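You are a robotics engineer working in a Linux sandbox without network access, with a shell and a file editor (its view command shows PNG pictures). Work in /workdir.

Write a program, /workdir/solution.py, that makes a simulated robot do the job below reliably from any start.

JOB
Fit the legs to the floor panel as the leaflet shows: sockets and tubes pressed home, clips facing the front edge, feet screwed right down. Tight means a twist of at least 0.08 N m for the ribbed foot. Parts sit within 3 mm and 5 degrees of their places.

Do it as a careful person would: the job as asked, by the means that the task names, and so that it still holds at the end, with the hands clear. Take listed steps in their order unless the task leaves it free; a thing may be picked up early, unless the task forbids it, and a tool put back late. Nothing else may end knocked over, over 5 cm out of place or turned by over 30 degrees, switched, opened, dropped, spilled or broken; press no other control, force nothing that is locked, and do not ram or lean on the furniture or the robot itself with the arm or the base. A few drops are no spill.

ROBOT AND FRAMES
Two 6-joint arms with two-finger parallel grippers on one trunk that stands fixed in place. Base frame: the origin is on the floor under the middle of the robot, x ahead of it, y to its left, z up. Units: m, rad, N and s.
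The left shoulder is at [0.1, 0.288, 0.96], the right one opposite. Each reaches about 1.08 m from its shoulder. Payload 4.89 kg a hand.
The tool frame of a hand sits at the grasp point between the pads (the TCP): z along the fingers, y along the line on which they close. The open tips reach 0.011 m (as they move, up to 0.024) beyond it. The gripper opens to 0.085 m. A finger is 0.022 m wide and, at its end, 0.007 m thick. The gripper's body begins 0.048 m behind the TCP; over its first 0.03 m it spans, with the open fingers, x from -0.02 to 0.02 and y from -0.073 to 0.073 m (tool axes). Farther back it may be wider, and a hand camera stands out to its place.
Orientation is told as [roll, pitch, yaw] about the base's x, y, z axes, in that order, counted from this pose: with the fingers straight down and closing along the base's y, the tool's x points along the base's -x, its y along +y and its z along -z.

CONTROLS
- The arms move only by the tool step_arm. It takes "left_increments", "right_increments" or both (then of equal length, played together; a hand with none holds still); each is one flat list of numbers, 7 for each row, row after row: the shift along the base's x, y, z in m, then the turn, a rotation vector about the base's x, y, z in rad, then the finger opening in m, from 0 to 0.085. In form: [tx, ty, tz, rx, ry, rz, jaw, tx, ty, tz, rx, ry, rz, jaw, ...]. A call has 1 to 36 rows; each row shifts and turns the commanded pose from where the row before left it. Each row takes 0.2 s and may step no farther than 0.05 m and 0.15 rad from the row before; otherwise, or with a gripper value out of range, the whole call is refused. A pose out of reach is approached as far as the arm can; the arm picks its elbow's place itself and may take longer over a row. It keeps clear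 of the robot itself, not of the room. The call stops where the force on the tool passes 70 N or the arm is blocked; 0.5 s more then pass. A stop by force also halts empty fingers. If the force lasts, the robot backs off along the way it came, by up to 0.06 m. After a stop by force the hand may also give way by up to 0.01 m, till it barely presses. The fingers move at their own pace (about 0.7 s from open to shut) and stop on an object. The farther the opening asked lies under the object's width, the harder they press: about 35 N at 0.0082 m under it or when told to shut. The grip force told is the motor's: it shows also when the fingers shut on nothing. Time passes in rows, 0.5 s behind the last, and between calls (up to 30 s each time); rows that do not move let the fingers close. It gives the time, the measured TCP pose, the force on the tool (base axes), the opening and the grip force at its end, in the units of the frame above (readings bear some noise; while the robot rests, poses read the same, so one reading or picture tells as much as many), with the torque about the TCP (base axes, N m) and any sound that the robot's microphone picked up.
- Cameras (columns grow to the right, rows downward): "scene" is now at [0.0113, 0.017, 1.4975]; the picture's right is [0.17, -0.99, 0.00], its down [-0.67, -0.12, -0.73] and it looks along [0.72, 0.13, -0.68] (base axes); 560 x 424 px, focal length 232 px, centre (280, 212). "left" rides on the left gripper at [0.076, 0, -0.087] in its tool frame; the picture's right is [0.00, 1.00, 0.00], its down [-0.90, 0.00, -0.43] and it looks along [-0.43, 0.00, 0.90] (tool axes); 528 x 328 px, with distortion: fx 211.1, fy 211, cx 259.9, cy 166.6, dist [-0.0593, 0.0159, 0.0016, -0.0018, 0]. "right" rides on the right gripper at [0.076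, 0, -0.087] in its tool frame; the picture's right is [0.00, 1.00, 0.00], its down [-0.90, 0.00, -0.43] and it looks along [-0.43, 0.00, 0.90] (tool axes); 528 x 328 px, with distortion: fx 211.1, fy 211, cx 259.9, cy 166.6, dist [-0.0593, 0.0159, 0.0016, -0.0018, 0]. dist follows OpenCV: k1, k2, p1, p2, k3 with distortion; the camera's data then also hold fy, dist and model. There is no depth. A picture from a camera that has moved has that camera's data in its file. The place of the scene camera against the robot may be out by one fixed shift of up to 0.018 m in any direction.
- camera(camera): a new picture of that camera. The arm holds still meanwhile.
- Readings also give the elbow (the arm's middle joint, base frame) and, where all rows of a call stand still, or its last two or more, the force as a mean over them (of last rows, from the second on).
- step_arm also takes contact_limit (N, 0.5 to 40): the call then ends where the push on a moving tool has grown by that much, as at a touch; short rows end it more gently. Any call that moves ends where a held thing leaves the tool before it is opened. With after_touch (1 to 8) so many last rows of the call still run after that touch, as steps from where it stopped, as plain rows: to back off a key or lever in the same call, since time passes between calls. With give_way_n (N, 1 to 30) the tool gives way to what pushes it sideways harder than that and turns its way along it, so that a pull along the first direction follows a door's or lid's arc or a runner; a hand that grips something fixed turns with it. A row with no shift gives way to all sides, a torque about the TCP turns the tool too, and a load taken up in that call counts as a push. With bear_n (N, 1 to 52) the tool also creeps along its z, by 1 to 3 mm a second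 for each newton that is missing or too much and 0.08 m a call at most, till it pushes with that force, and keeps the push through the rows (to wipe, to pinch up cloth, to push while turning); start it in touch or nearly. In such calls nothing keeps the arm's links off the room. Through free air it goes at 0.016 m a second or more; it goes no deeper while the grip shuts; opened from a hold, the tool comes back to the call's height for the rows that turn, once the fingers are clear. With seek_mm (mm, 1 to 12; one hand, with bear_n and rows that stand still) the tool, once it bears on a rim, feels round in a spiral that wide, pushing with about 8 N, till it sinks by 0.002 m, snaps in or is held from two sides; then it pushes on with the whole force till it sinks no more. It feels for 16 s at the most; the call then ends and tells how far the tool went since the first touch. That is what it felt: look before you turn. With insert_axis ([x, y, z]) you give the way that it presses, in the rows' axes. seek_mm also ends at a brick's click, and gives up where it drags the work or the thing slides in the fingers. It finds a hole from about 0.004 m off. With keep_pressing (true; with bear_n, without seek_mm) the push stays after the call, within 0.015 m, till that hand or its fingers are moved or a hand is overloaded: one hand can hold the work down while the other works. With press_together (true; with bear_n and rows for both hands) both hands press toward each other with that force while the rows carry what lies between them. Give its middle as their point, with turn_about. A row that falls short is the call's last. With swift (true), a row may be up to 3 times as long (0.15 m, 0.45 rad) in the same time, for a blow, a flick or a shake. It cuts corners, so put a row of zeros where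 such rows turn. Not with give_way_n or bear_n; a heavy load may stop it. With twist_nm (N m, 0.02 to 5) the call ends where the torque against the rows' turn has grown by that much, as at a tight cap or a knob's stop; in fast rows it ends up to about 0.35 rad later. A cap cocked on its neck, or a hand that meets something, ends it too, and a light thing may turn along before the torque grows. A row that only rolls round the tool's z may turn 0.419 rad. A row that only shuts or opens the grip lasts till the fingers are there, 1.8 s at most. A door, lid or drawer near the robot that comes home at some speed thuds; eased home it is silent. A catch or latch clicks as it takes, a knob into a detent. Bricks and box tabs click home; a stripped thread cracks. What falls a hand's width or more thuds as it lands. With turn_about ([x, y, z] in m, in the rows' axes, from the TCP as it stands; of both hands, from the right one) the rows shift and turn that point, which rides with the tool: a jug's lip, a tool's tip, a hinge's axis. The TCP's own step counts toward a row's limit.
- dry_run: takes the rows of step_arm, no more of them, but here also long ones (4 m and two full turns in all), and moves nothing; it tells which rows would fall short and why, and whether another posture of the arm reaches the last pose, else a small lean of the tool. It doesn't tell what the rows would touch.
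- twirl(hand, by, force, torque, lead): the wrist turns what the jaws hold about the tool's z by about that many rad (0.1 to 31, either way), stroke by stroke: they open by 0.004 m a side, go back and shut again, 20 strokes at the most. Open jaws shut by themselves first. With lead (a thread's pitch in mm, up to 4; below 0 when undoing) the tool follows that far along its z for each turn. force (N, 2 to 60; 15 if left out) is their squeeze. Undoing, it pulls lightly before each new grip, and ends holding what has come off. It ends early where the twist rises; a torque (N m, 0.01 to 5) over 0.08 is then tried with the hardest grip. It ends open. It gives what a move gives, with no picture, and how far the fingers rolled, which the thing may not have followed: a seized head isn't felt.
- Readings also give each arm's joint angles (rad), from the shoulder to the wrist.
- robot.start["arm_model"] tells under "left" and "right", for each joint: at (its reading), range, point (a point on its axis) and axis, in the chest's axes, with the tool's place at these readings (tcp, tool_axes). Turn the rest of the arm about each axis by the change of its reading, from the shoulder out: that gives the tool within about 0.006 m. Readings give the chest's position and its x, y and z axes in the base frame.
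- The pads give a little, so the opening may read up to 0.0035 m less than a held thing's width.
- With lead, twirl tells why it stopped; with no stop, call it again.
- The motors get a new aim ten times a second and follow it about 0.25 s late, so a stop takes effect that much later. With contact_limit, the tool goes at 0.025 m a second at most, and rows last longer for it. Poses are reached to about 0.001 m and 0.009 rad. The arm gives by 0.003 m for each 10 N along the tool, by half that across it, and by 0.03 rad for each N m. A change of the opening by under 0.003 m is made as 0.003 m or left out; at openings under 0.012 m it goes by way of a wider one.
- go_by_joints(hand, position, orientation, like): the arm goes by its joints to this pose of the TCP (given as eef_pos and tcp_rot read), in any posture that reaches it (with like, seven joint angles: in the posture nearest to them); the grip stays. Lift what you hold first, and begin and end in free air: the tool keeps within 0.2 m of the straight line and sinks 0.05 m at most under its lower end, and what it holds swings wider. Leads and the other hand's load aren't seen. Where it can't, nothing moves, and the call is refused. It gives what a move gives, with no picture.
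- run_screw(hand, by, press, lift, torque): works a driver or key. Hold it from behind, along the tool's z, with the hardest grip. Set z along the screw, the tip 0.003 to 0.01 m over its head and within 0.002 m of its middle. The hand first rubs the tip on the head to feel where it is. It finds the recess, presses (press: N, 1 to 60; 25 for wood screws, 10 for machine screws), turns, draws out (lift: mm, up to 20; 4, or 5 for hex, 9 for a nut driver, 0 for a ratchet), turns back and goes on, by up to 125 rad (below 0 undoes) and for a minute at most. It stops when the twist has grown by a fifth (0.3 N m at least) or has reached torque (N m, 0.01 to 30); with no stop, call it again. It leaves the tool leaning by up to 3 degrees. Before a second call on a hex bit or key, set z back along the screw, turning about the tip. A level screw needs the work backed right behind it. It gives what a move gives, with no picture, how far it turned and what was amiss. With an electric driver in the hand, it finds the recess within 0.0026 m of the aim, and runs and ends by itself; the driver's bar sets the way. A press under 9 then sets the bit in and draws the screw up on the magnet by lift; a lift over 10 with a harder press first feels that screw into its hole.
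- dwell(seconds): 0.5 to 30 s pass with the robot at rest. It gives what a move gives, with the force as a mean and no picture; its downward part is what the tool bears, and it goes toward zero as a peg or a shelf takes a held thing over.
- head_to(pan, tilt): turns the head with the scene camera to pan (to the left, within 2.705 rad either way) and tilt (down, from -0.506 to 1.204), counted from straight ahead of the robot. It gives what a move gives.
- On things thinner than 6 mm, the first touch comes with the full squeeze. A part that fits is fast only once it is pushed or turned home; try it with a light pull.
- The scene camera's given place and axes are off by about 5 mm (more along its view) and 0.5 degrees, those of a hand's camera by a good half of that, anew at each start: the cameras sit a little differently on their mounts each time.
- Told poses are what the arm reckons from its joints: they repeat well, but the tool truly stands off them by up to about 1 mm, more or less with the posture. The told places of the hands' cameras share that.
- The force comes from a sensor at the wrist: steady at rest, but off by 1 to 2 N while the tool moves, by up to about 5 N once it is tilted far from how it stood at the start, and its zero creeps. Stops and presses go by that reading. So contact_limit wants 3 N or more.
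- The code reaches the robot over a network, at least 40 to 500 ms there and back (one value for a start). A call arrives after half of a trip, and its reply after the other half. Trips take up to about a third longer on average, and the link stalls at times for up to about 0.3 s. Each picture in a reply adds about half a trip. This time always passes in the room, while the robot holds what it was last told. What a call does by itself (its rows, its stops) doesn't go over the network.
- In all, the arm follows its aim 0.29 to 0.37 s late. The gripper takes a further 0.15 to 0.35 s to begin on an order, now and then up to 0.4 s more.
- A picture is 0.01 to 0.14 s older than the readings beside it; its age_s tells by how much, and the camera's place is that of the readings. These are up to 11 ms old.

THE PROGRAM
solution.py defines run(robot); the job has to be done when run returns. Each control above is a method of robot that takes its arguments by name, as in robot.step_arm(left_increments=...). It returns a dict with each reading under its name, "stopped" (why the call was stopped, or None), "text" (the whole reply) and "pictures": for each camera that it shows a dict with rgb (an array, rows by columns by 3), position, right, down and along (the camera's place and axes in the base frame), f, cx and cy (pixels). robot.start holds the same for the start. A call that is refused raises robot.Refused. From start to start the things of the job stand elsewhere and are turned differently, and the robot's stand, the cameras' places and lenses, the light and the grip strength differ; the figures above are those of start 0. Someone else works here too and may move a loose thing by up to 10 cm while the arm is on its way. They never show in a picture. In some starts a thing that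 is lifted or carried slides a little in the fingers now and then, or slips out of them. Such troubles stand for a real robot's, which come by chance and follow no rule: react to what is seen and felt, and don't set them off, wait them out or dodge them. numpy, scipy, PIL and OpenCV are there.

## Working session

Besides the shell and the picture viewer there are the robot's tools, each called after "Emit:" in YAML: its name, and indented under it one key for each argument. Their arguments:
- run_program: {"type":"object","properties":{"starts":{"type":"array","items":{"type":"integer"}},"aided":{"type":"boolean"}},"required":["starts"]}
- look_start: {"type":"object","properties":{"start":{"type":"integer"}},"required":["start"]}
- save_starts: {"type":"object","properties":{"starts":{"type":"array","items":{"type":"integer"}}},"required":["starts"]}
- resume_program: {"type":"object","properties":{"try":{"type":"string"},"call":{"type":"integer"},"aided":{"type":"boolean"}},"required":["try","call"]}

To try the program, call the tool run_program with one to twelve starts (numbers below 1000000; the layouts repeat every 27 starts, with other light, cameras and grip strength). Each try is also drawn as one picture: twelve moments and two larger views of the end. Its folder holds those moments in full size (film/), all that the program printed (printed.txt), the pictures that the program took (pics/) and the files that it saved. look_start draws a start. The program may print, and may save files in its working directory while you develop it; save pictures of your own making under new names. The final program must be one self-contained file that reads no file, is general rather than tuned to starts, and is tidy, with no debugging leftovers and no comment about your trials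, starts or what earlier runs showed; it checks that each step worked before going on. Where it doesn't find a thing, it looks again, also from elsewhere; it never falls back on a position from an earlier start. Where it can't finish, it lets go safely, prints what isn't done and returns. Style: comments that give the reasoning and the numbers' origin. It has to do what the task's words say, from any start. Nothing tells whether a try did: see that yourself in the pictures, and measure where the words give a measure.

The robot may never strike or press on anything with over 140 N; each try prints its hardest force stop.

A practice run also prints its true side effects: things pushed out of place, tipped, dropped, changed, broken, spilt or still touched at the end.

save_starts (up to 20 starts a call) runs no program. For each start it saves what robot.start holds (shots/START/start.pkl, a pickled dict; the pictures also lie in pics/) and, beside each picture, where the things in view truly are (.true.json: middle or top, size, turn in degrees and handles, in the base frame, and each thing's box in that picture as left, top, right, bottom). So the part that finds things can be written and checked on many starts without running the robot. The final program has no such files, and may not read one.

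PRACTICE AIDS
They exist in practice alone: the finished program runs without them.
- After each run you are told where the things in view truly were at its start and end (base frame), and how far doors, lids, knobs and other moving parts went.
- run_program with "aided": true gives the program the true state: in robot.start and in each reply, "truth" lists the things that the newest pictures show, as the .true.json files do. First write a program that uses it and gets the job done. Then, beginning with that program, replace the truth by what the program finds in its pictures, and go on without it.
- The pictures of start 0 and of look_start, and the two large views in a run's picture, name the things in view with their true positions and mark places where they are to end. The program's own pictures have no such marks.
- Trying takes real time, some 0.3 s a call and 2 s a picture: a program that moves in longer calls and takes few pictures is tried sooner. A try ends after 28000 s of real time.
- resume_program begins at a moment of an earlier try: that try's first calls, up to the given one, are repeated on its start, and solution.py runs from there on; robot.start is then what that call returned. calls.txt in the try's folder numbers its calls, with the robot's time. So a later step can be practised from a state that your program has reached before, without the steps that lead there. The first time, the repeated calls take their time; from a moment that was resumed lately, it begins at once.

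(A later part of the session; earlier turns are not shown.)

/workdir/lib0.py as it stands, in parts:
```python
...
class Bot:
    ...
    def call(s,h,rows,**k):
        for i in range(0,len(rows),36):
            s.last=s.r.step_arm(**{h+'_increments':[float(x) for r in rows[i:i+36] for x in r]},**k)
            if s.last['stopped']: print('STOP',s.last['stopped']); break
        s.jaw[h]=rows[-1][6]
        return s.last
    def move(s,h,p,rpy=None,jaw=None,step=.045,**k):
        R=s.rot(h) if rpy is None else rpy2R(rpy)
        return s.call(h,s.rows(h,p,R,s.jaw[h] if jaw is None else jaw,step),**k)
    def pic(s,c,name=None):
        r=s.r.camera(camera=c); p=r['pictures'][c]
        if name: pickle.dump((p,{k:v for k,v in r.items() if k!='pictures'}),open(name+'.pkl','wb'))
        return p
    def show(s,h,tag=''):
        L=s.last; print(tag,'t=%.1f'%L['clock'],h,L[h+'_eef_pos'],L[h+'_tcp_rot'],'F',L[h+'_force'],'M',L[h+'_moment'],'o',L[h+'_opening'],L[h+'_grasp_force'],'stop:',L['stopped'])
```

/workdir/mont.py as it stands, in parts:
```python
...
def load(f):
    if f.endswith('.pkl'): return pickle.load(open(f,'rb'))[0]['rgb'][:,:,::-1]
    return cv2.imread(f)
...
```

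View /tmp/m.png

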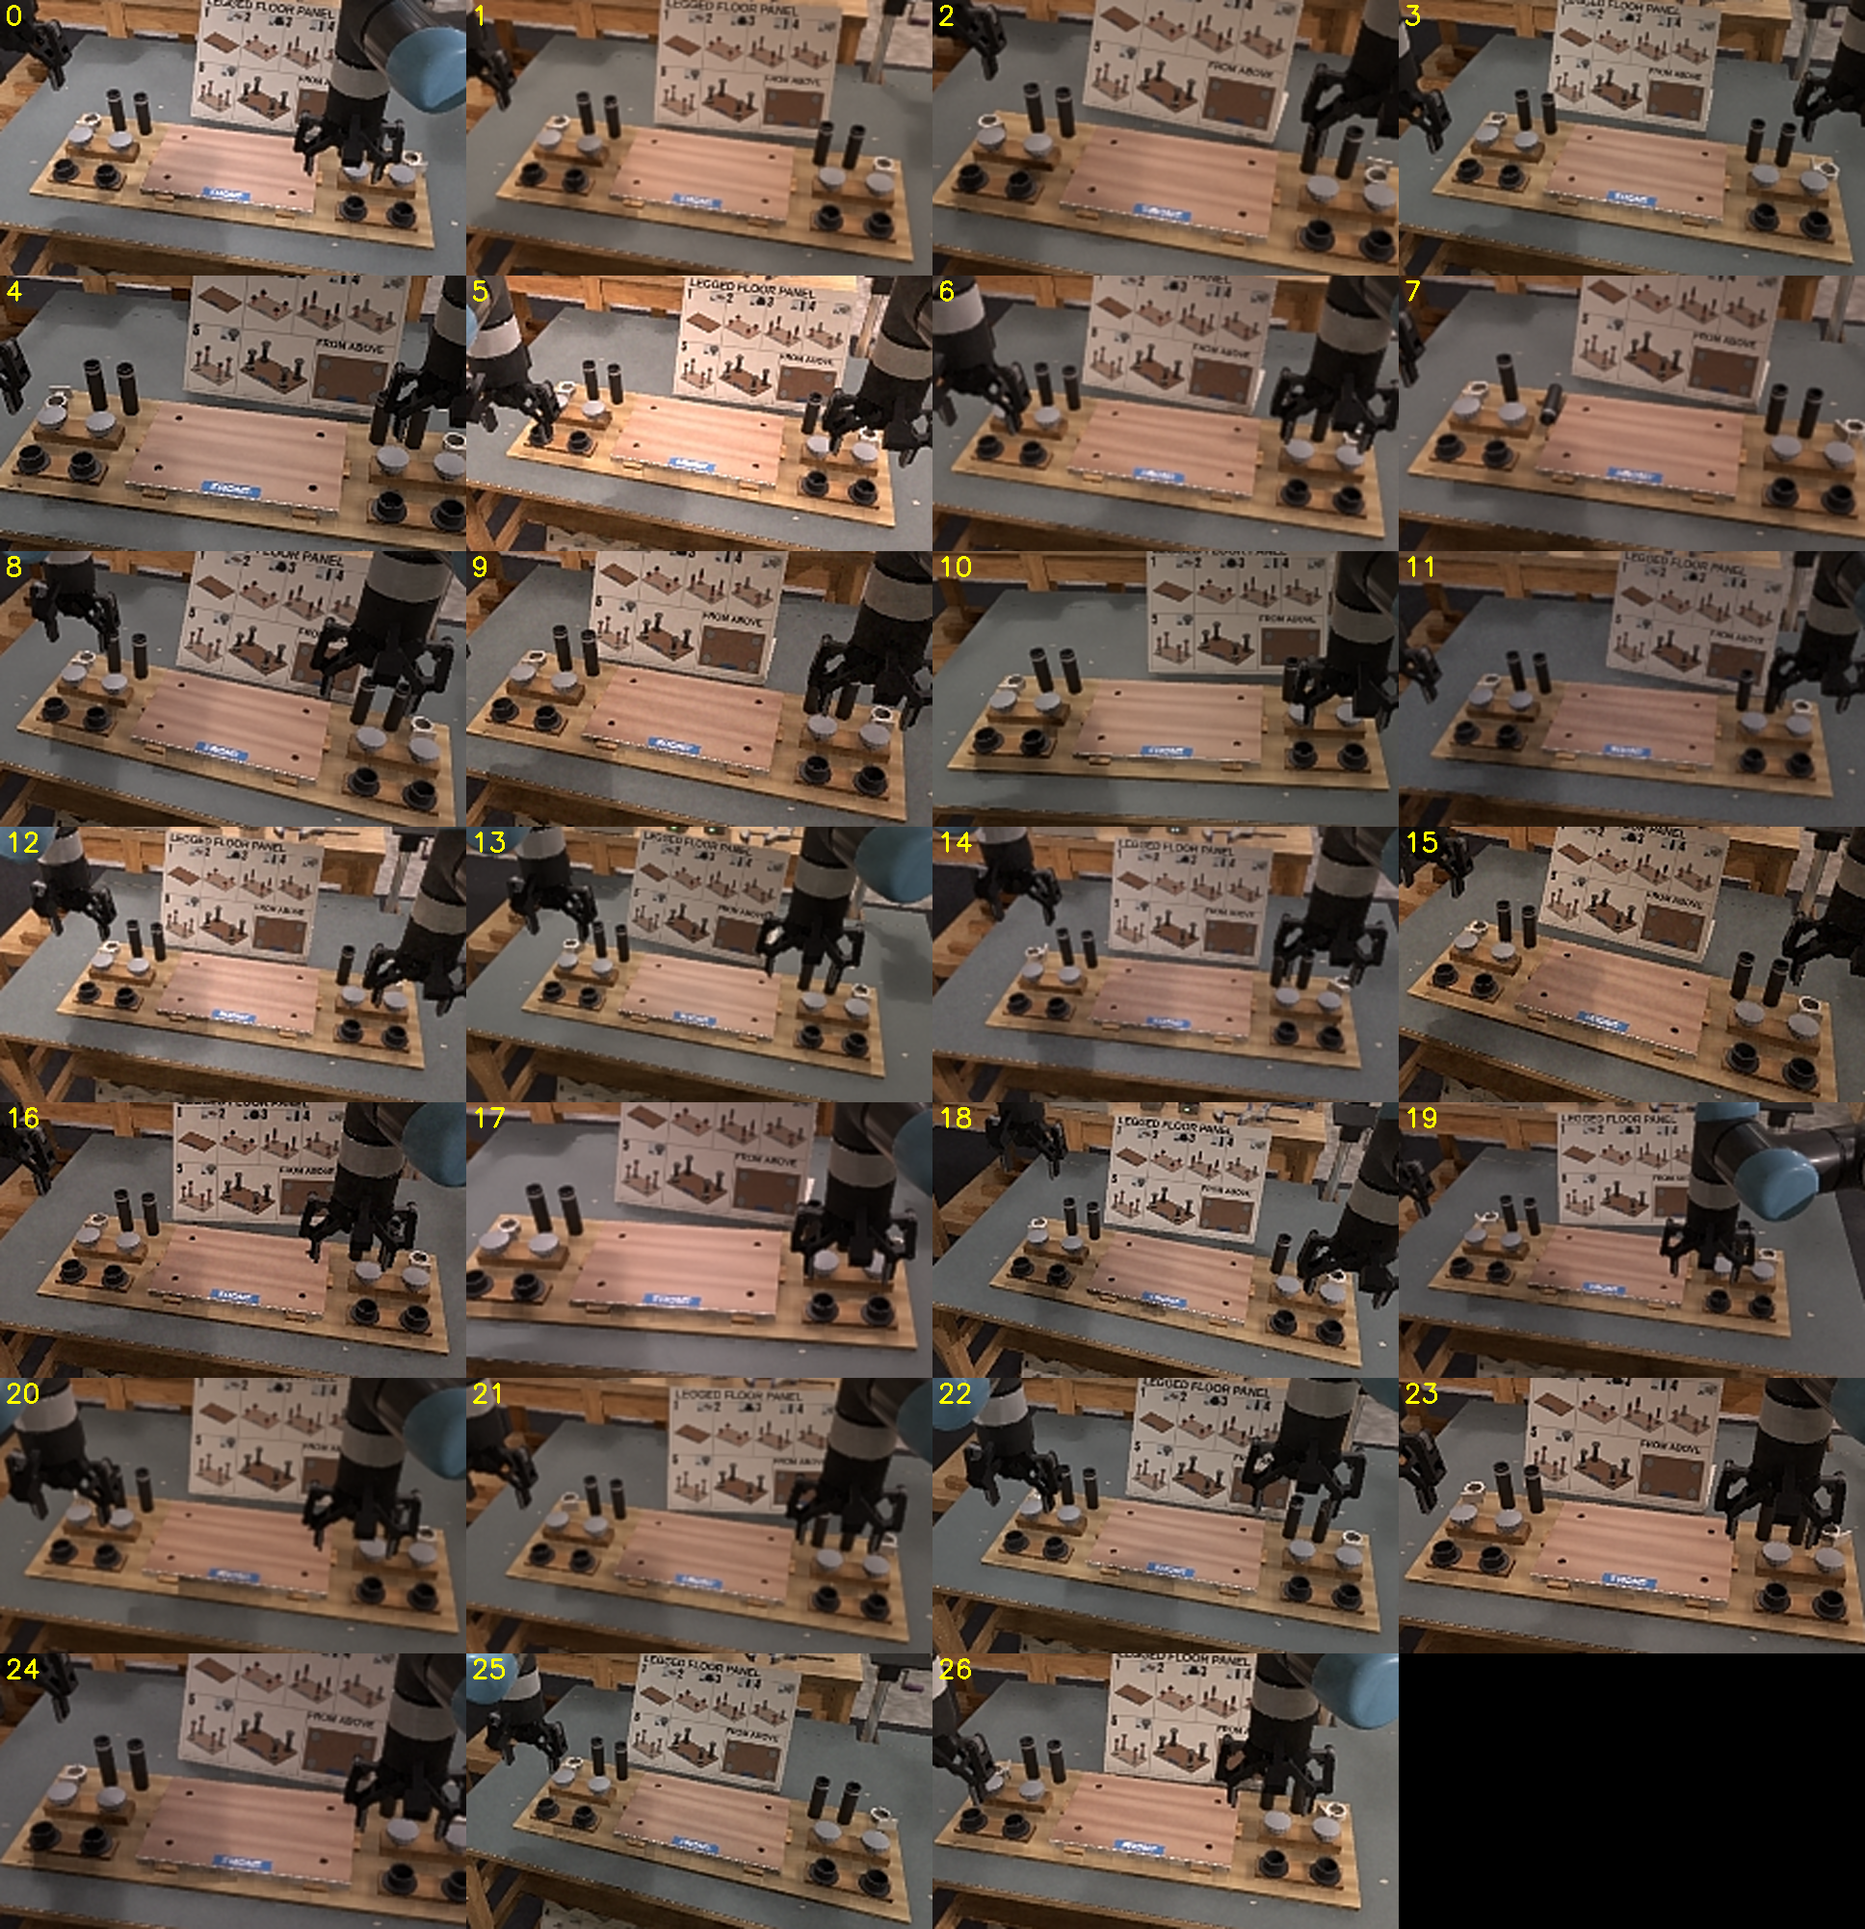

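```bash
cd /workdir; cat > geo.py <<'E'
import numpy as np, cv2, pickle
def KD(p): return np.array([[p['f'],0,p['cx']],[0,p.get('fy',p['f']),p['cy']],[0,0,1.]]), np.array(p.get('dist',np.zeros(5)),float)
def axes(p): return np.array([p['right'],p['down'],p['along']],float)
def proj(p,X):
    X=np.asarray(X,float); c=(X-p['position'])@axes(p).T
    x=c[...,0]/c[...,2]; y=c[...,1]/c[...,2]; K,d=KD(p); r2=x*x+y*y
    g=1+d[0]*r2+d[1]*r2*r2+d[4]*r2**3
    xd=x*g+2*d[2]*x*y+d[3]*(r2+2*x*x); yd=y*g+d[2]*(r2+2*y*y)+2*d[3]*x*y
    return np.stack([K[0,0]*xd+K[0,2],K[1,1]*yd+K[1,2]],-1)
def ortho(p,x0,x1,y0,y1,z,res):
    xs=np.arange(x1,x0,-res); ys=np.arange(y1,y0,-res)
    X,Y=np.meshgrid(xs,ys,indexing='ij'); uv=proj(p,np.stack([X,Y,X*0+z],-1)).astype(np.float32)
    return cv2.remap(p['rgb'],uv[...,0],uv[...,1],cv2.INTER_CUBIC),xs,ys
def L(f): return pickle.load(open(f,'rb'))[0]
def grid(im,xs,ys,step=.01):
    im=im.copy()
    for v in np.arange(np.ceil(xs[-1]/step),np.floor(xs[0]/step)+1)*step:
        i=int(round((xs[0]-v)/(xs[0]-xs[1]))); im[min(i,len(xs)-1),::3]=(0,255,0); cv2.putText(im,'%.2f'%v,(0,i),0,.4,(255,255,0),1)
    for v in np.arange(np.ceil(ys[-1]/step),np.floor(ys[0]/step)+1)*step:
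        j=int(round((ys[0]-v)/(ys[0]-ys[1]))); im[::3,min(j,len(ys)-1)]=(0,255,0); cv2.putText(im,'%.2f'%v,(j,12),0,.4,(255,255,0),1)
    return im
E
python3 -c "
from geo import *
from scipy import ndimage as ni
for n in ['l5','l6','l7','l8','l3','l4','r0','r1','l0']:
    p=L(f'runs/004_start1/{n}.pkl')
    im,xs,ys=ortho(p,.71,.93,-.01,.35,.770,.0003)
    g=im[...,0].astype(float); m=(g<0.6*ni.median_filter(g[::8,::8],15).repeat(8,0).repeat(8,1)[:g.shape[0],:g.shape[1]])&(g>0)
    l,k=ni.label(m)
    for i in range(1,k+1):
        a=(l==i).sum()*.3*.3
        if 50<a<250:
            c=ni.center_of_mass(l==i); print(n,'%.4f %.4f d=%.1f'%(xs[0]-c[0]*.0003,ys[0]-c[1]*.0003,2*(a/np.pi)**.5))
A=[]
p=L('runs/004_start1/r1.pkl'); A.append(grid(*ortho(p,.86,.96,-.26,-.16,.780,.0002)))
p=L('runs/004_start1/l7.pkl'); A.append(grid(*ortho(p,.86,.96,.5,.6,.780,.0002)))
A.append(grid(*ortho(p,.865,.965,.425,.525,.857,.0002)))
A.append(grid(*ortho(p,.77,.87,.477,.577,.802,.0002)))
p=L('runs/004_start1/l8.pkl'); A.append(grid(*ortho(p,.677,.777,.477,.577,.790,.0002)))
A.append(grid(*ortho(p,.677,.777,.477,.577,.770,.0002)))
A=[a[:500,:500] for a in A]
cv2.imwrite('/tmp/m.png',np.vstack([np.hstack(A[:3]),np.hstack(A[3:])])[...,::-1])
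"
```

```text
l5 0.9257 0.2986 d=17.5
l5 0.9264 0.0258 d=16.3
l5 0.8883 0.0344 d=14.2
l5 0.8867 0.3015 d=13.9
l5 0.7500 0.0334 d=14.3
l5 0.7482 0.3012 d=14.1
l6 0.9262 0.3419 d=11.8
l6 0.9262 0.3267 d=10.0
l6 0.8890 0.3048 d=14.3
l6 0.7503 0.3038 d=14.2
l7 0.8902 0.3048 d=14.2
l8 0.8844 0.2676 d=15.7
l8 0.8643 0.2523 d=11.2
l8 0.8385 0.3316 d=8.4
l8 0.8416 0.2741 d=9.4
l8 0.7490 0.3059 d=14.4
l3 0.8898 0.3016 d=14.8
l4 0.8904 0.0333 d=14.9
r0 0.9262 0.0008 d=14.0
r0 0.8926 0.3010 d=9.4
r0 0.8896 0.0338 d=14.7
r0 0.7500 0.0346 d=15.0
r1 0.8904 0.0339 d=15.1
l0 0.8903 0.0324 d=14.5
l0 0.8883 0.3006 d=14.1
l0 0.8156 0.1538 d=11.4
```

View /tmp/m.png

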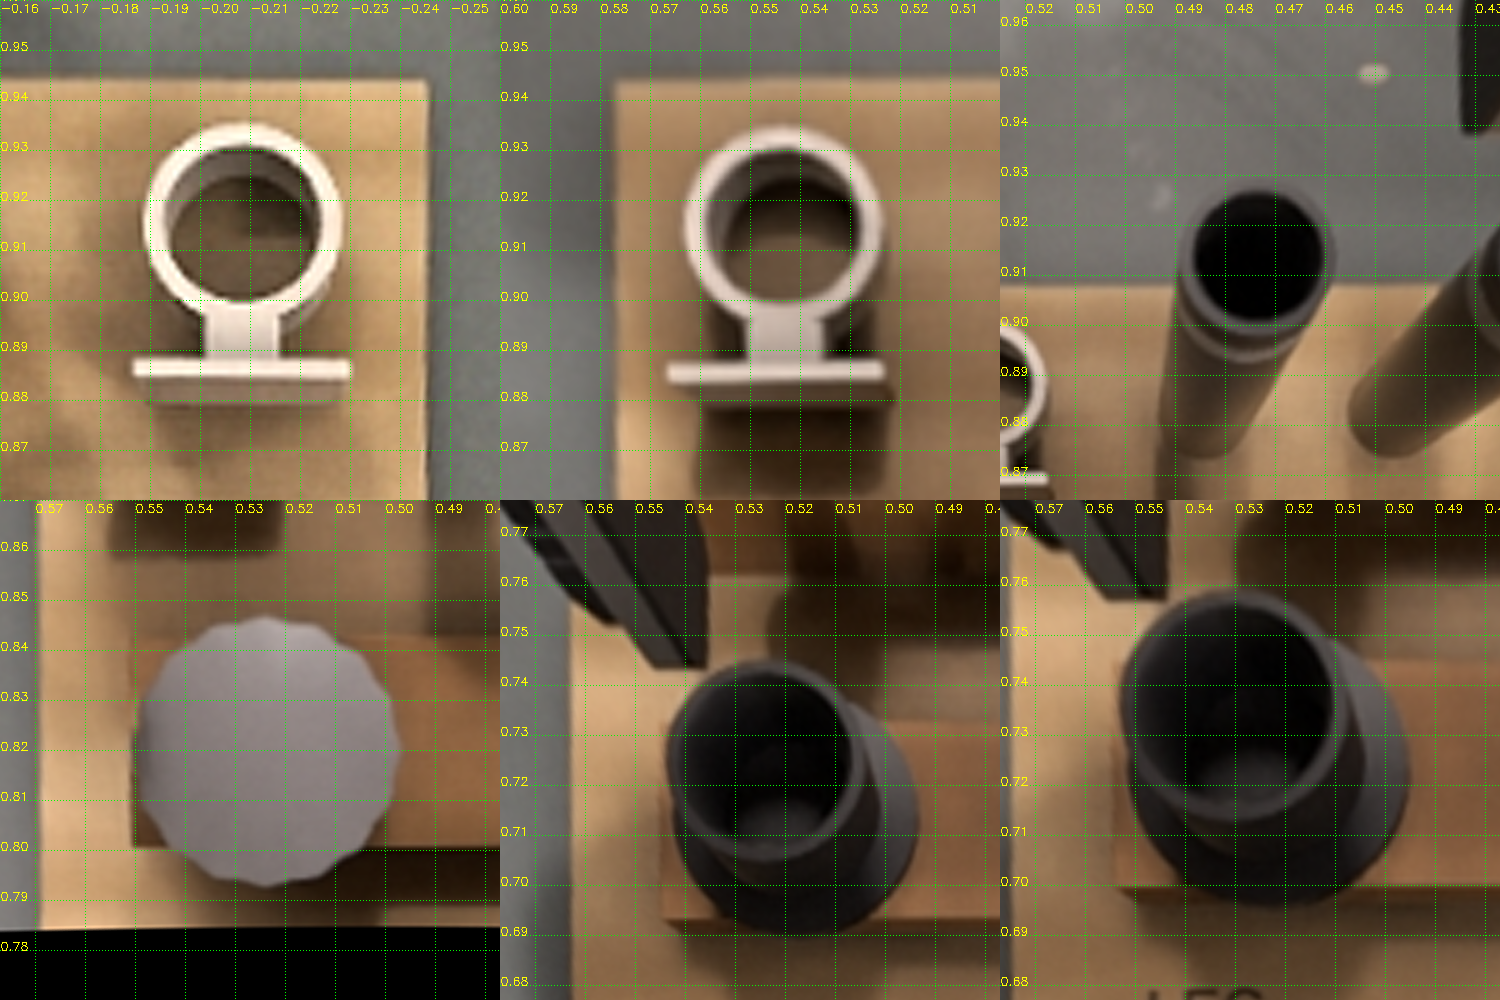

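View /workdir/runs/004_start1/film.png

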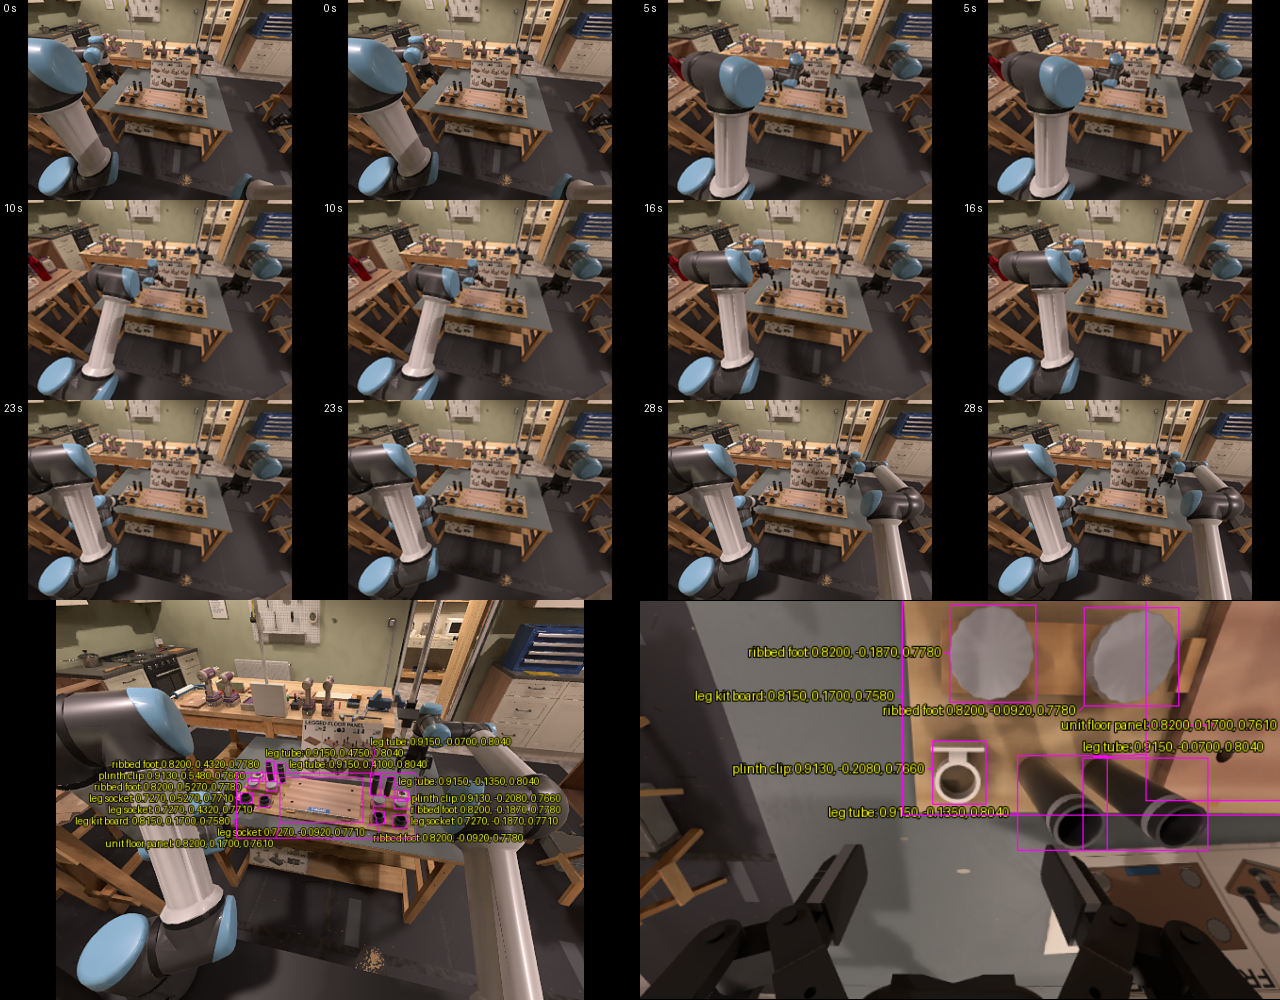

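```bash
cd /workdir; cat >> geo.py <<'E'
def ray(p,uv):
    K,d=KD(p); n=cv2.undistortPoints(np.array(uv,float).reshape(-1,1,2),K,d).reshape(-1,2)
    v=np.c_[n,np.ones(len(n))]@axes(p); return v/np.linalg.norm(v,axis=1,keepdims=True)
def back(p,uv,z):
    v=ray(p,uv); return p['position']+v*((z-p['position'][2])/v[:,2])[:,None]
def tri(ps,uvs):
    A=np.zeros((3,3));b=np.zeros(3)
    for p,uv in zip(ps,uvs):
        v=ray(p,uv)[0]; M=np.eye(3)-np.outer(v,v); A+=M; b+=M@p['position']
    return np.linalg.solve(A,b)
E
python3 -c "
from geo import *
p3=L('runs/004_start1/l3.pkl');p4=L('runs/004_start1/l4.pkl');p1=L('runs/004_start1/l1.pkl');p2=L('runs/004_start1/l2.pkl')
f=lambda x,y:(527-(x/2.4+80),327-y/2.4)
print(tri([p3,p4],[f(530,1113-787),f(1127-888,1113-787)]))
print(tri([p3,p4],[f(668,1165-787),f(1273-888,1165-787)]))
print(tri([p1,p2],[f(655,158),f(1300-888,158)]))
print(tri([p1,p2],[f(307,582),f(978-888,578)]))
"
cat > body.py <<'E'
def run(robot):
    b=Bot(robot)
    b.move('right',[0.62,-0.3,1.05],[0,0,0])
    b.move('left',[0.80,0.17,1.02],[0,-0.7,0])
    b.move('left',[0.95,0.17,0.90],[0,-1.0,0]); b.show('left'); b.pic('left','l0')
    b.move('left',[1.0,0.17,0.87],[0,-1.0,0]); b.show('left'); b.pic('left','l1')
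    b.move('left',[1.0,0.17,0.98],[0,-1.0,0]); b.show('left')
    b.move('left',[1.04,0.01,0.98],[0,-1.0,0]); b.show('left'); b.pic('left','l2')
    b.move('left',[0.8,0.4,1.0],[0,0,0])
    # socket
    b.move('left',[0.727,0.432,0.85],[0,0,0],jaw=.065)
    b.move('left',[0.727,0.432,0.797],[0,0,0]); b.show('left')
    b.call('left',[[0]*6+[0.0]]); b.show('left','grip');b.pic('left','l3')
    b.move('left',[0.727,0.432,0.90],[0,0,0]); b.show('left');b.pic('left','l4')
    b.move('left',[0.75,0.305,0.90],[0,0,0]); b.show('left')
    b.move('right',[0.70,0.05,0.95],[0,0,0]);
    b.move('right',[0.75,0.19,0.93],[0,-1.1,np.pi/2]); b.show('right'); b.pic('right','r0')
    print(b.last['text'])
E
cat lib0.py body.py > solution.py
```

```text
[1.03185706 0.20169057 0.80104427]
[1.02370169 0.13185113 0.776657  ]
[1.12452535 0.12104565 0.96568109]
[0.99379547 0.33181947 0.74320192]
```

```bash
cd /workdir; sed -i 's/\[0.75,0.19,0.93\]/[0.75,0.18,0.90]/' body.py; cat lib0.py body.py > solution.py
```

```text
(no output)
```

Emit:
run_program:
  starts: [1]
  aided: true

```text
start 1: the program ran to its end; ended at 31 s after 20 calls; force stops 0; side effects: legs socket0 is still touched; picture: runs/005_start1/film.png
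truly, at the start (base frame, m): plinth clip middle [0.913, 0.548, 0.766], turned -90.0 degrees; plinth clip middle [0.913, -0.208, 0.766], turned -90.0 degrees; leg socket middle [0.727, 0.432, 0.771], turned -90.0 degrees; leg tube middle [0.915, 0.41, 0.804], turned -90.0 degrees; ribbed foot middle [0.82, 0.432, 0.778], turned -90.0 degrees; leg socket middle [0.727, 0.527, 0.771], turned -90.0 degrees; leg tube middle [0.915, 0.475, 0.804], turned -90.0 degrees; ribbed foot middle [0.82, 0.527, 0.778], turned -90.0 degrees; leg socket middle [0.727, -0.092, 0.771], turned -90.0 degrees; leg tube middle [0.915, -0.07, 0.804], turned -90.0 degrees; ribbed foot middle [0.82, -0.092, 0.778], turned -90.0 degrees; leg socket middle [0.727, -0.187, 0.771], turned -90.0 degrees; leg tube middle [0.915, -0.135, 0.804], turned -90.0 degrees; ribbed foot middle [0.82, -0.187, 0.778], turned -90.0 degrees
truly, at the end (base frame, m): plinth clip middle [0.913, 0.548, 0.766], turned -90.0 degrees; leg socket middle [0.75, 0.305, 0.875], turned -90.0 degrees; leg tube middle [0.915, 0.41, 0.804], turned -90.0 degrees; ribbed foot middle [0.82, 0.432, 0.778], turned -90.0 degrees; leg socket middle [0.727, 0.527, 0.771], turned -90.0 degrees; leg tube middle [0.915, 0.475, 0.804], turned -90.0 degrees; ribbed foot middle [0.82, 0.527, 0.778], turned -90.0 degrees; leg socket middle [0.727, -0.092, 0.771], turned -90.0 degrees; leg socket middle [0.727, -0.187, 0.771], turned -90.0 degrees; leg tube middle [0.915, -0.135, 0.804], turned -90.0 degrees; ribbed foot middle [0.82, -0.187, 0.778], turned -90.0 degrees; unit floor panel middle [0.82, 0.17, 0.761], turned -90.0 degrees; leg kit board middle [0.815, 0.17, 0.758], turned -90.0 degrees; leg leaflet middle [1.101,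 0.131, 0.873], turned -87.0 degrees
truly, parts that move: laser bracket slides from 0 (shut) to 160 (open) mm: -0 at the start, -0 to -0 on the way, -0 at the end
 t=8.5 left [0.9496, 0.1693, 0.9006] [-0.005, -0.997, 0.004] F [-1.0, -0.7, -0.5] M [0.01, -0.08, 0.07] o 0.0851 0.1 stop: None
 t=9.9 left [0.9996, 0.1699, 0.8701] [-0.002, -1.004, 0.002] F [-0.5, -1.5, -0.7] M [0.04, -0.11, 0.17] o 0.0851 0.0 stop: None
 t=11.4 left [1.0001, 0.1699, 0.9794] [-0.002, -1.004, 0.002] F [-0.1, -1.2, -0.8] M [0.06, -0.09, 0.13] o 0.0851 0.1 stop: None
 t=13.2 left [1.0405, 0.0101, 0.9796] [0.007, -0.991, -0.005] F [-0.9, -0.7, -0.9] M [0.03, -0.14, 0.11] o 0.0851 0.2 stop: None
 t=19.2 left [0.7271, 0.4317, 0.7968] [0.001, 0.002, -0.002] F [0.0, -0.1, -0.5] M [0.03, -0.03, -0.01] o 0.0653 0.1 stop: None
grip t=21.5 left [0.7269, 0.4317, 0.7967] [0.004, 0.002, 0.003] F [0.0, 0.2, -0.2] M [-0.01, -0.03, -0.01] o 0.0409 29.9 stop: None
 t=23.1 left [0.7271, 0.4317, 0.8998] [0.002, 0.002, 0.003] F [0.1, 0.0, -0.2] M [-0.03, -0.02, -0.03] o 0.0409 29.3 stop: None
 t=24.6 left [0.7498, 0.3052, 0.9003] [-0.004, 0.0, -0.005] F [-0.1, 0.2, 0.0] M [-0.07, -0.03, -0.04] o 0.0409 29.3 stop: None
 t=30.9 right [0.7503, 0.1788, 0.9002] [0.0, -1.103, 1.574] F [-0.8, 0.6, 3.3] M [-0.49, -0.07, -0.17] o 0.0851 0.1 stop: None
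clock: 30.9
left_eef_pos: [0.7498, 0.305, 0.9002]
left_tcp_rot: [-0.005, 0.0, -0.005]
left_force: [-0.2, 0.9, -0.1]
left_moment: [-0.16, -0.04, -0.03]
left_opening: 0.0409
left_grasp_force: 30.2
left_joint angles: [-0.03, 0.583, 0.0, 1.443, 2.026, 1.566, -0.033]
left_elbow: [0.2939, 0.4201, 1.3151]
right_eef_pos: [0.7503, 0.1788, 0.9002]
right_tcp_rot: [0.0, -1.103, 1.574]
right_force: [-0.8, 0.6, 3.3]
right_moment: [-0.49, -0.07, -0.17]
right_opening: 0.0851
right_grasp_force: 0.1
right_joint angles: [0.335, 1.047, 0.0, 1.112, 2.733, 0.567, -0.916]
right_elbow: [0.4051, -0.292, 1.172]
right joints allow a turn about the tool's z of: [3.84, -2.094]
chest position: [-0.0002, 0.0002, 0.9599]
chest axes: [[1.0, 0.0, 0.0], [0.0, 1.0, 0.0], [0.0, 0.0, 1.0]]
head pan, tilt: [0.204, 0.749]
```

```bash
cd /workdir; cat > mont.py <<'E'
import sys,pickle,numpy as np,cv2
def load(f):
    if f.endswith('.pkl'): return np.ascontiguousarray(pickle.load(open(f,'rb'))[0]['rgb'][::-1,::-1,::-1])
    im=cv2.imread(f)
    return np.ascontiguousarray(im[::-1,::-1]) if ('left' in f or 'right' in f) else im
if __name__=='__main__':
    sc=float(sys.argv[1]); cols=int(sys.argv[2]); ims=[]
    import os
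    crop=[int(x) for x in os.environ.get('CROP','0,9999,0,9999').split(',')]
    gam=float(os.environ.get('GAM',1))
    for f in sys.argv[3:]:
        i=cv2.resize(load(f)[crop[2]:crop[3],crop[0]:crop[1]],None,fx=sc,fy=sc,interpolation=cv2.INTER_CUBIC)
        i=(255*(i/255.)**gam).astype(np.uint8)
        cv2.putText(i,f.split('/')[-1][:-4],(4,16),0,.55,(0,255,255),1); ims.append(i)
    h=max(i.shape[0] for i in ims); w=max(i.shape[1] for i in ims)
    rows=(len(ims)+cols-1)//cols; M=np.zeros((rows*h,cols*w,3),np.uint8)
    for k,i in enumerate(ims): M[k//cols*h:k//cols*h+i.shape[0],k%cols*w:k%cols*w+i.shape[1]]=i
    cv2.imwrite('/tmp/m.png',M)
E
cd runs/005_start1; GAM=.7 CROP=110,420,60,328 python3 ../../mont.py 2.6 2 l1.pkl l2.pkl l4.pkl r0.pkl
```

```text
(no output)
```

View /tmp/m.png

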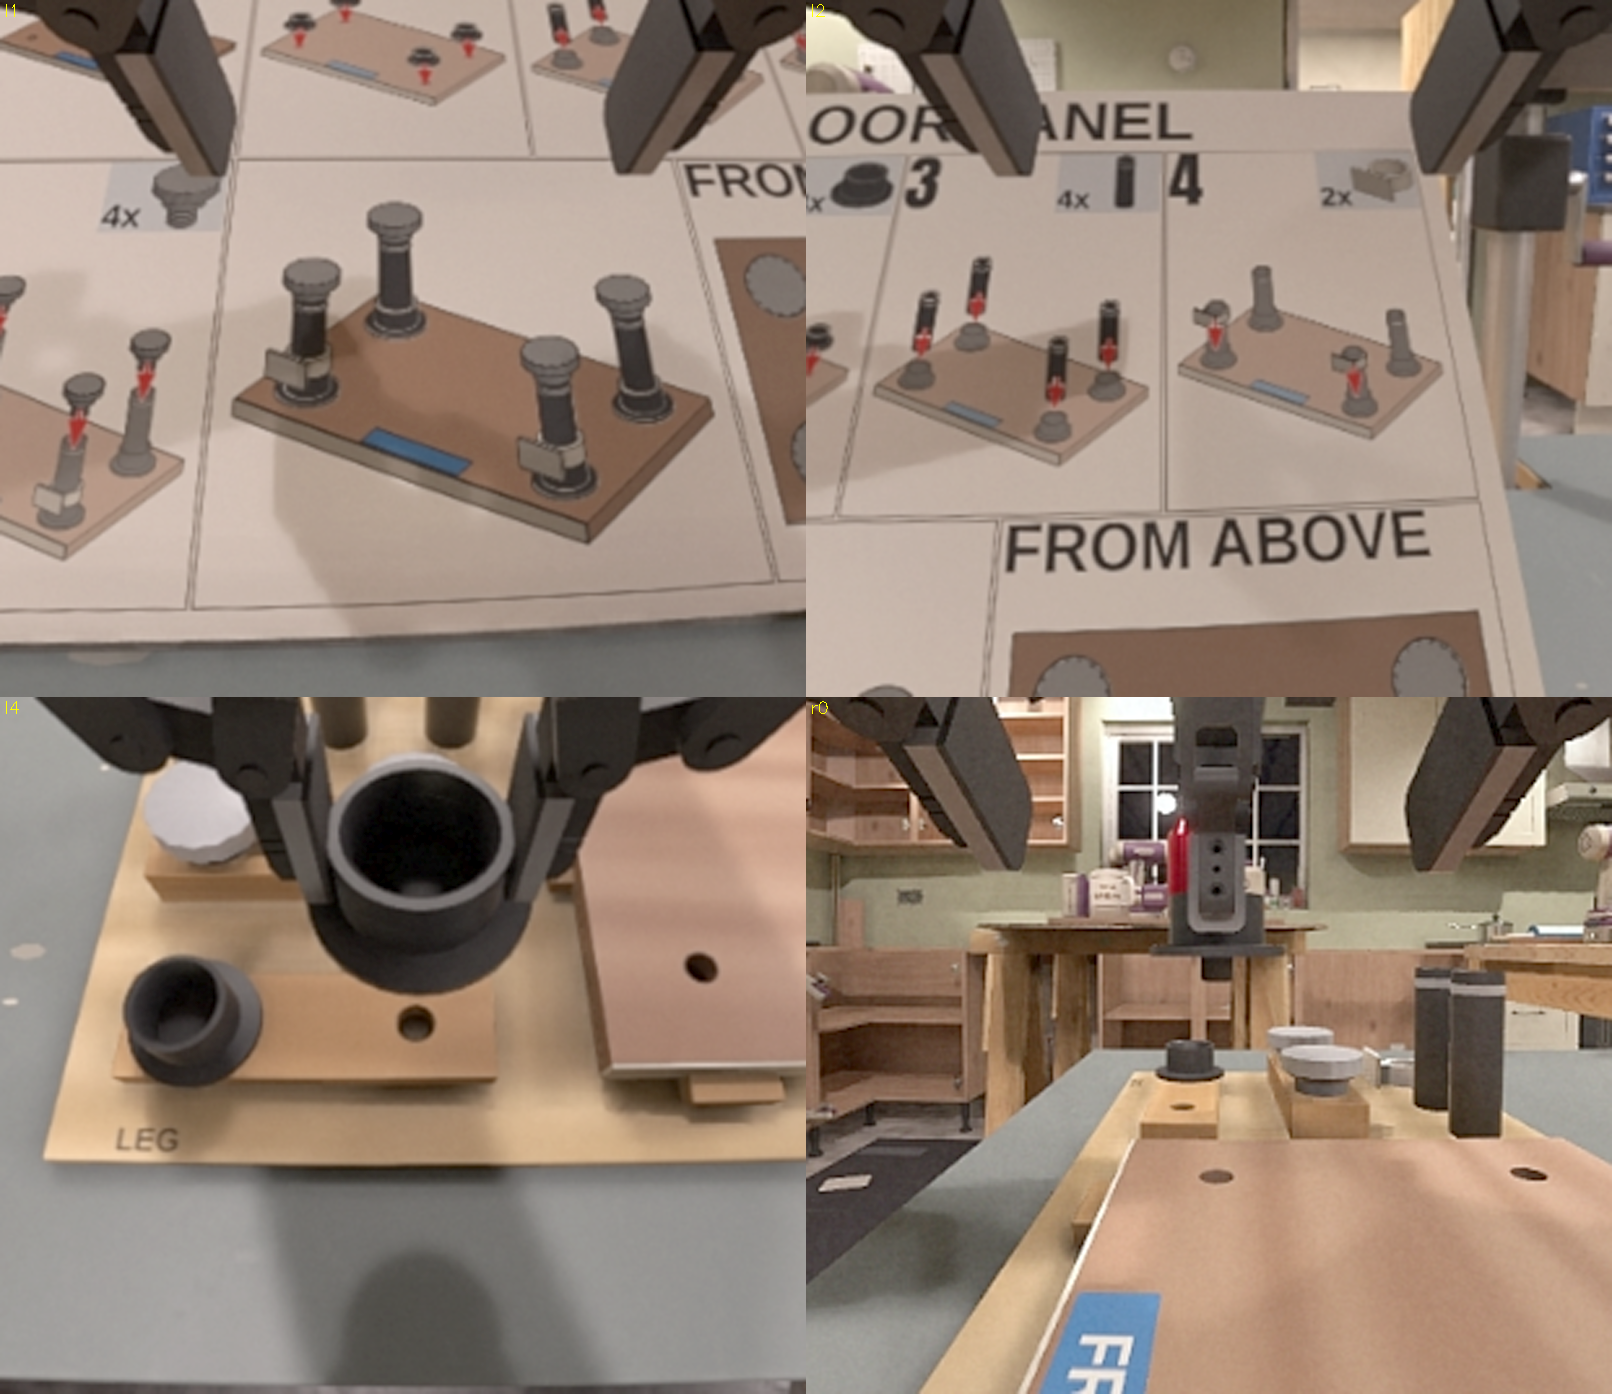

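```bash
cd /workdir; cat >> geo.py <<'E'
def side(p,c,z0,z1,half=.04,res=.0002):
    "vertical plane through c facing the camera; horizontal coordinate to the viewer's left"
    d=np.array(c[:2])-p['position'][:2]; d/=np.linalg.norm(d); e=np.array([-d[1],d[0]])
    zs=np.arange(z1,z0,-res); ss=np.arange(half,-half,-res); Z,S=np.meshgrid(zs,ss,indexing='ij')
    uv=proj(p,np.stack([c[0]+S*e[0],c[1]+S*e[1],Z],-1)).astype(np.float32)
    im=cv2.remap(p['rgb'],uv[...,0],uv[...,1],cv2.INTER_CUBIC); im=(255*(im/255.)**.65).astype(np.uint8)
    return grid(im,zs,ss)
E
cat >> lib0.py <<'E'
def truth(b,names=None):
    r=b.r.camera(camera='scene'); 
    for t in r['truth']:
        if t['name'] in('leg kit board','leg leaflet'): continue
        if names is None or any(n in t['name'] for n in names):
            if abs(t['centre'][1]-.17)<.2 or t['centre'][2]>.81: print('   T',t['name'],t['centre'],t['yaw'],t['tilt'],t['foot_top_z'])
def creep(b,h,dz,n,fmax,tag=''):
    for i in range(n):
        b.call(h,[[0,0,-dz,0,0,0,b.jaw[h]],[0]*6+[b.jaw[h]],[0]*6+[b.jaw[h]]]); L=b.last
        print(tag,L[h+'_eef_pos'],L[h+'_force'],L[h+'_opening'],L['stopped'],[l for l in L['text'].split('\n') if 'sound' in l or 'heard' in l or 'click' in l])
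        if L[h+'_force'][2]>fmax or L['stopped']: break
E
cat > body.py <<'E'
def run(robot):
    b=Bot(robot); h='left'; b.jaw[h]=0.0
    b.move(h,[0.75,0.305,0.82],[0,0,0]); b.show(h)
    creep(b,h,.0015,20,45,'sock')
    b.pic('right','r1'); truth(b)
    b.call(h,[[0]*6+[0.065]]); b.show(h)
    b.move(h,[0.75,0.305,0.92],[0,0,0]); b.pic('left','l5'); b.pic('right','r2')
    b.move(h,[0.915,0.41,0.92],[0,0,0],jaw=.05)
    b.move(h,[0.915,0.41,0.85],[0,0,0])
    b.call(h,[[0]*6+[0.0]]); b.show(h,'grip');b.pic('left','l6')
    b.move(h,[0.915,0.41,0.93],[0,0,0])
    b.move(h,[0.75,0.305,0.93],[0,0,0]); b.show(h); b.pic('right','r3'); b.pic('left','l7')
    b.move(h,[0.75,0.305,0.90],[0,0,0]); b.show(h)
    creep(b,h,.002,25,45,'tube')
    b.pic('right','r4'); truth(b)
    b.call(h,[[0]*6+[0.06]]); b.show(h)
    b.move(h,[0.75,0.305,0.96],[0,0,0]); b.pic('left','l8'); b.pic('right','r5'); truth(b)
    b.move(h,[0.92,0.548,0.96],[0,0,0]); b.pic('left','l9')
E
cat lib0.py body.py > solution.py; tail -3 runs/005_start1/calls.txt
```

```text
18 27.2 s step_arm
19 30.9 s step_arm
20 31.0 s camera
```

Emit:
resume_program:
  try: "005_start1"
  call: 20
  aided: true

```text
start 1: the program ran to its end; ended at 116 s after 70 calls; force stops 0; side effects: none; picture: runs/006_start1/film.png
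truly, at the start (base frame, m): plinth clip middle [0.913, 0.548, 0.766], turned -90.0 degrees; plinth clip middle [0.913, -0.208, 0.766], turned -90.0 degrees; leg socket middle [0.727, 0.432, 0.771], turned -90.0 degrees; leg tube middle [0.915, 0.41, 0.804], turned -90.0 degrees; ribbed foot middle [0.82, 0.432, 0.778], turned -90.0 degrees; leg socket middle [0.727, 0.527, 0.771], turned -90.0 degrees; leg tube middle [0.915, 0.475, 0.804], turned -90.0 degrees; ribbed foot middle [0.82, 0.527, 0.778], turned -90.0 degrees; leg socket middle [0.727, -0.092, 0.771], turned -90.0 degrees; leg tube middle [0.915, -0.07, 0.804], turned -90.0 degrees; ribbed foot middle [0.82, -0.092, 0.778], turned -90.0 degrees; leg socket middle [0.727, -0.187, 0.771], turned -90.0 degrees; leg tube middle [0.915, -0.135, 0.804], turned -90.0 degrees; ribbed foot middle [0.82, -0.187, 0.778], turned -90.0 degrees
truly, at the end (base frame, m): plinth clip middle [0.913, 0.548, 0.766], turned -90.0 degrees; leg socket middle [0.75, 0.305, 0.778], turned -90.0 degrees; leg tube middle [0.75, 0.305, 0.827], turned -90.0 degrees; ribbed foot middle [0.82, 0.432, 0.778], turned -90.0 degrees; leg socket middle [0.727, 0.527, 0.771], turned -90.0 degrees; leg tube middle [0.915, 0.475, 0.804], turned -90.0 degrees; ribbed foot middle [0.82, 0.527, 0.778], turned -90.0 degrees; leg socket middle [0.727, -0.092, 0.771], turned -90.0 degrees; leg socket middle [0.727, -0.187, 0.771], turned -90.0 degrees; leg tube middle [0.915, -0.135, 0.804], turned -90.0 degrees; ribbed foot middle [0.82, -0.187, 0.778], turned -90.0 degrees; unit floor panel middle [0.82, 0.17, 0.761], turned -90.0 degrees; leg kit board middle [0.815, 0.17, 0.758], turned -90.0 degrees; leg leaflet middle [1.101,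 0.131, 0.873], turned -87.0 degrees
truly, parts that move: laser bracket slides from 0 (shut) to 160 (open) mm: -0 at the start, -0 to -0 on the way, -0 at the end
.8002] [0.0, -0.005, 0.005] F [0.1, 0.7, 0.4] M [-0.1, -0.02, -0.03] o 0.0647 0.1 stop: None
grip t=69.9 left [0.9149, 0.4102, 0.8503] [0.0, -0.001, 0.004] F [0.3, 0.3, 0.5] M [-0.07, 0.02, 0.0] o 0.032 29.3 stop: None
 t=73.3 left [0.7504, 0.305, 0.9303] [0.007, 0.0, -0.002] F [0.3, 1.0, -0.1] M [-0.15, 0.02, -0.02] o 0.032 30.3 stop: None
 t=74.6 left [0.7505, 0.3049, 0.9009] [-0.002, -0.003, 0.005] F [0.1, 0.5, -0.1] M [-0.1, -0.01, -0.02] o 0.032 29.3 stop: None
tube [0.7505, 0.3046, 0.8986] [0.5, 0.4, 0.2] 0.032 None []
tube [0.7502, 0.3049, 0.8965] [0.1, 0.6, 0.0] 0.032 None []
tube [0.7504, 0.305, 0.8945] [0.4, 0.9, -0.1] 0.032 None []
tube [0.7503, 0.3051, 0.8923] [0.2, 0.8, 0.2] 0.032 None []
tube [0.7503, 0.3047, 0.8902] [0.1, 0.4, 0.0] 0.032 None []
tube [0.7504, 0.3048, 0.8881] [0.3, 0.3, -0.4] 0.032 None []
tube [0.7504, 0.305, 0.8857] [0.1, 0.4, -0.2] 0.032 None []
tube [0.7503, 0.3048, 0.8842] [-0.1, 0.4, 0.1] 0.032 None []
tube [0.7505, 0.3046, 0.8821] [0.1, 0.5, -0.1] 0.032 None []
tube [0.7505, 0.3048, 0.8802] [0.4, 0.6, -0.6] 0.032 None []
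tube [0.7504, 0.3047, 0.8781] [0.3, 0.7, 0.1] 0.032 None []
tube [0.7504, 0.3048, 0.8762] [-0.1, 1.0, 0.0] 0.032 None []
tube [0.7504, 0.3048, 0.8743] [0.1, 1.1, -0.2] 0.032 None []
tube [0.7504, 0.3049, 0.8734] [-0.6, 0.8, 2.5] 0.032 None []
tube [0.7505, 0.3049, 0.8734] [-1.0, 0.4, 6.2] 0.032 None []
tube [0.7507, 0.3049, 0.8733] [-1.7, 0.8, 10.2] 0.032 None []
tube [0.7506, 0.3049, 0.8732] [-1.3, 1.2, 14.0] 0.032 None []
tube [0.7503, 0.3049, 0.8723] [-4.6, 1.6, 16.3] 0.032 None ['heard: snap']
tube [0.7504, 0.305, 0.8722] [-5.1, 0.8, 19.7] 0.032 None []
tube [0.7507, 0.3051, 0.8698] [-1.7, 1.4, 19.2] 0.032 None []
tube [0.7509, 0.3049, 0.8687] [-2.0, 1.3, 20.4] 0.032 None []
tube [0.7511, 0.3051, 0.8665] [-1.6, 1.8, 19.7] 0.032 None []
tube [0.7512, 0.3051, 0.8648] [-2.1, 1.6, 19.9] 0.032 None []
tube [0.7516, 0.3049, 0.8625] [-2.1, 1.4, 20.2] 0.032 None []
tube [0.7513, 0.3048, 0.8604] [0.1, 1.7, 20.0] 0.032 None []
   T leg socket [0.75, 0.305, 0.778] -90.0 0 [0.759, 0.796]
   T leg tube [0.75, 0.305, 0.827] -90.0 0 [0.774, 0.879]
   T unit floor panel [0.82, 0.17, 0.761] -90.0 0 [0.752, 0.77]
 t=112.3 left [0.7513, 0.3048, 0.8604] [0.0, -0.012, 0.005] F [0.5, 0.3, -0.2] M [-0.06, 0.07, -0.01] o 0.0601 0.1 stop: None
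   T leg socket [0.75, 0.305, 0.778] -90.0 0 [0.759, 0.796]
   T leg tube [0.75, 0.305, 0.827] -90.0 0 [0.774, 0.879]
   T unit floor panel [0.82, 0.17, 0.761] -90.0 0 [0.752, 0.77]
```

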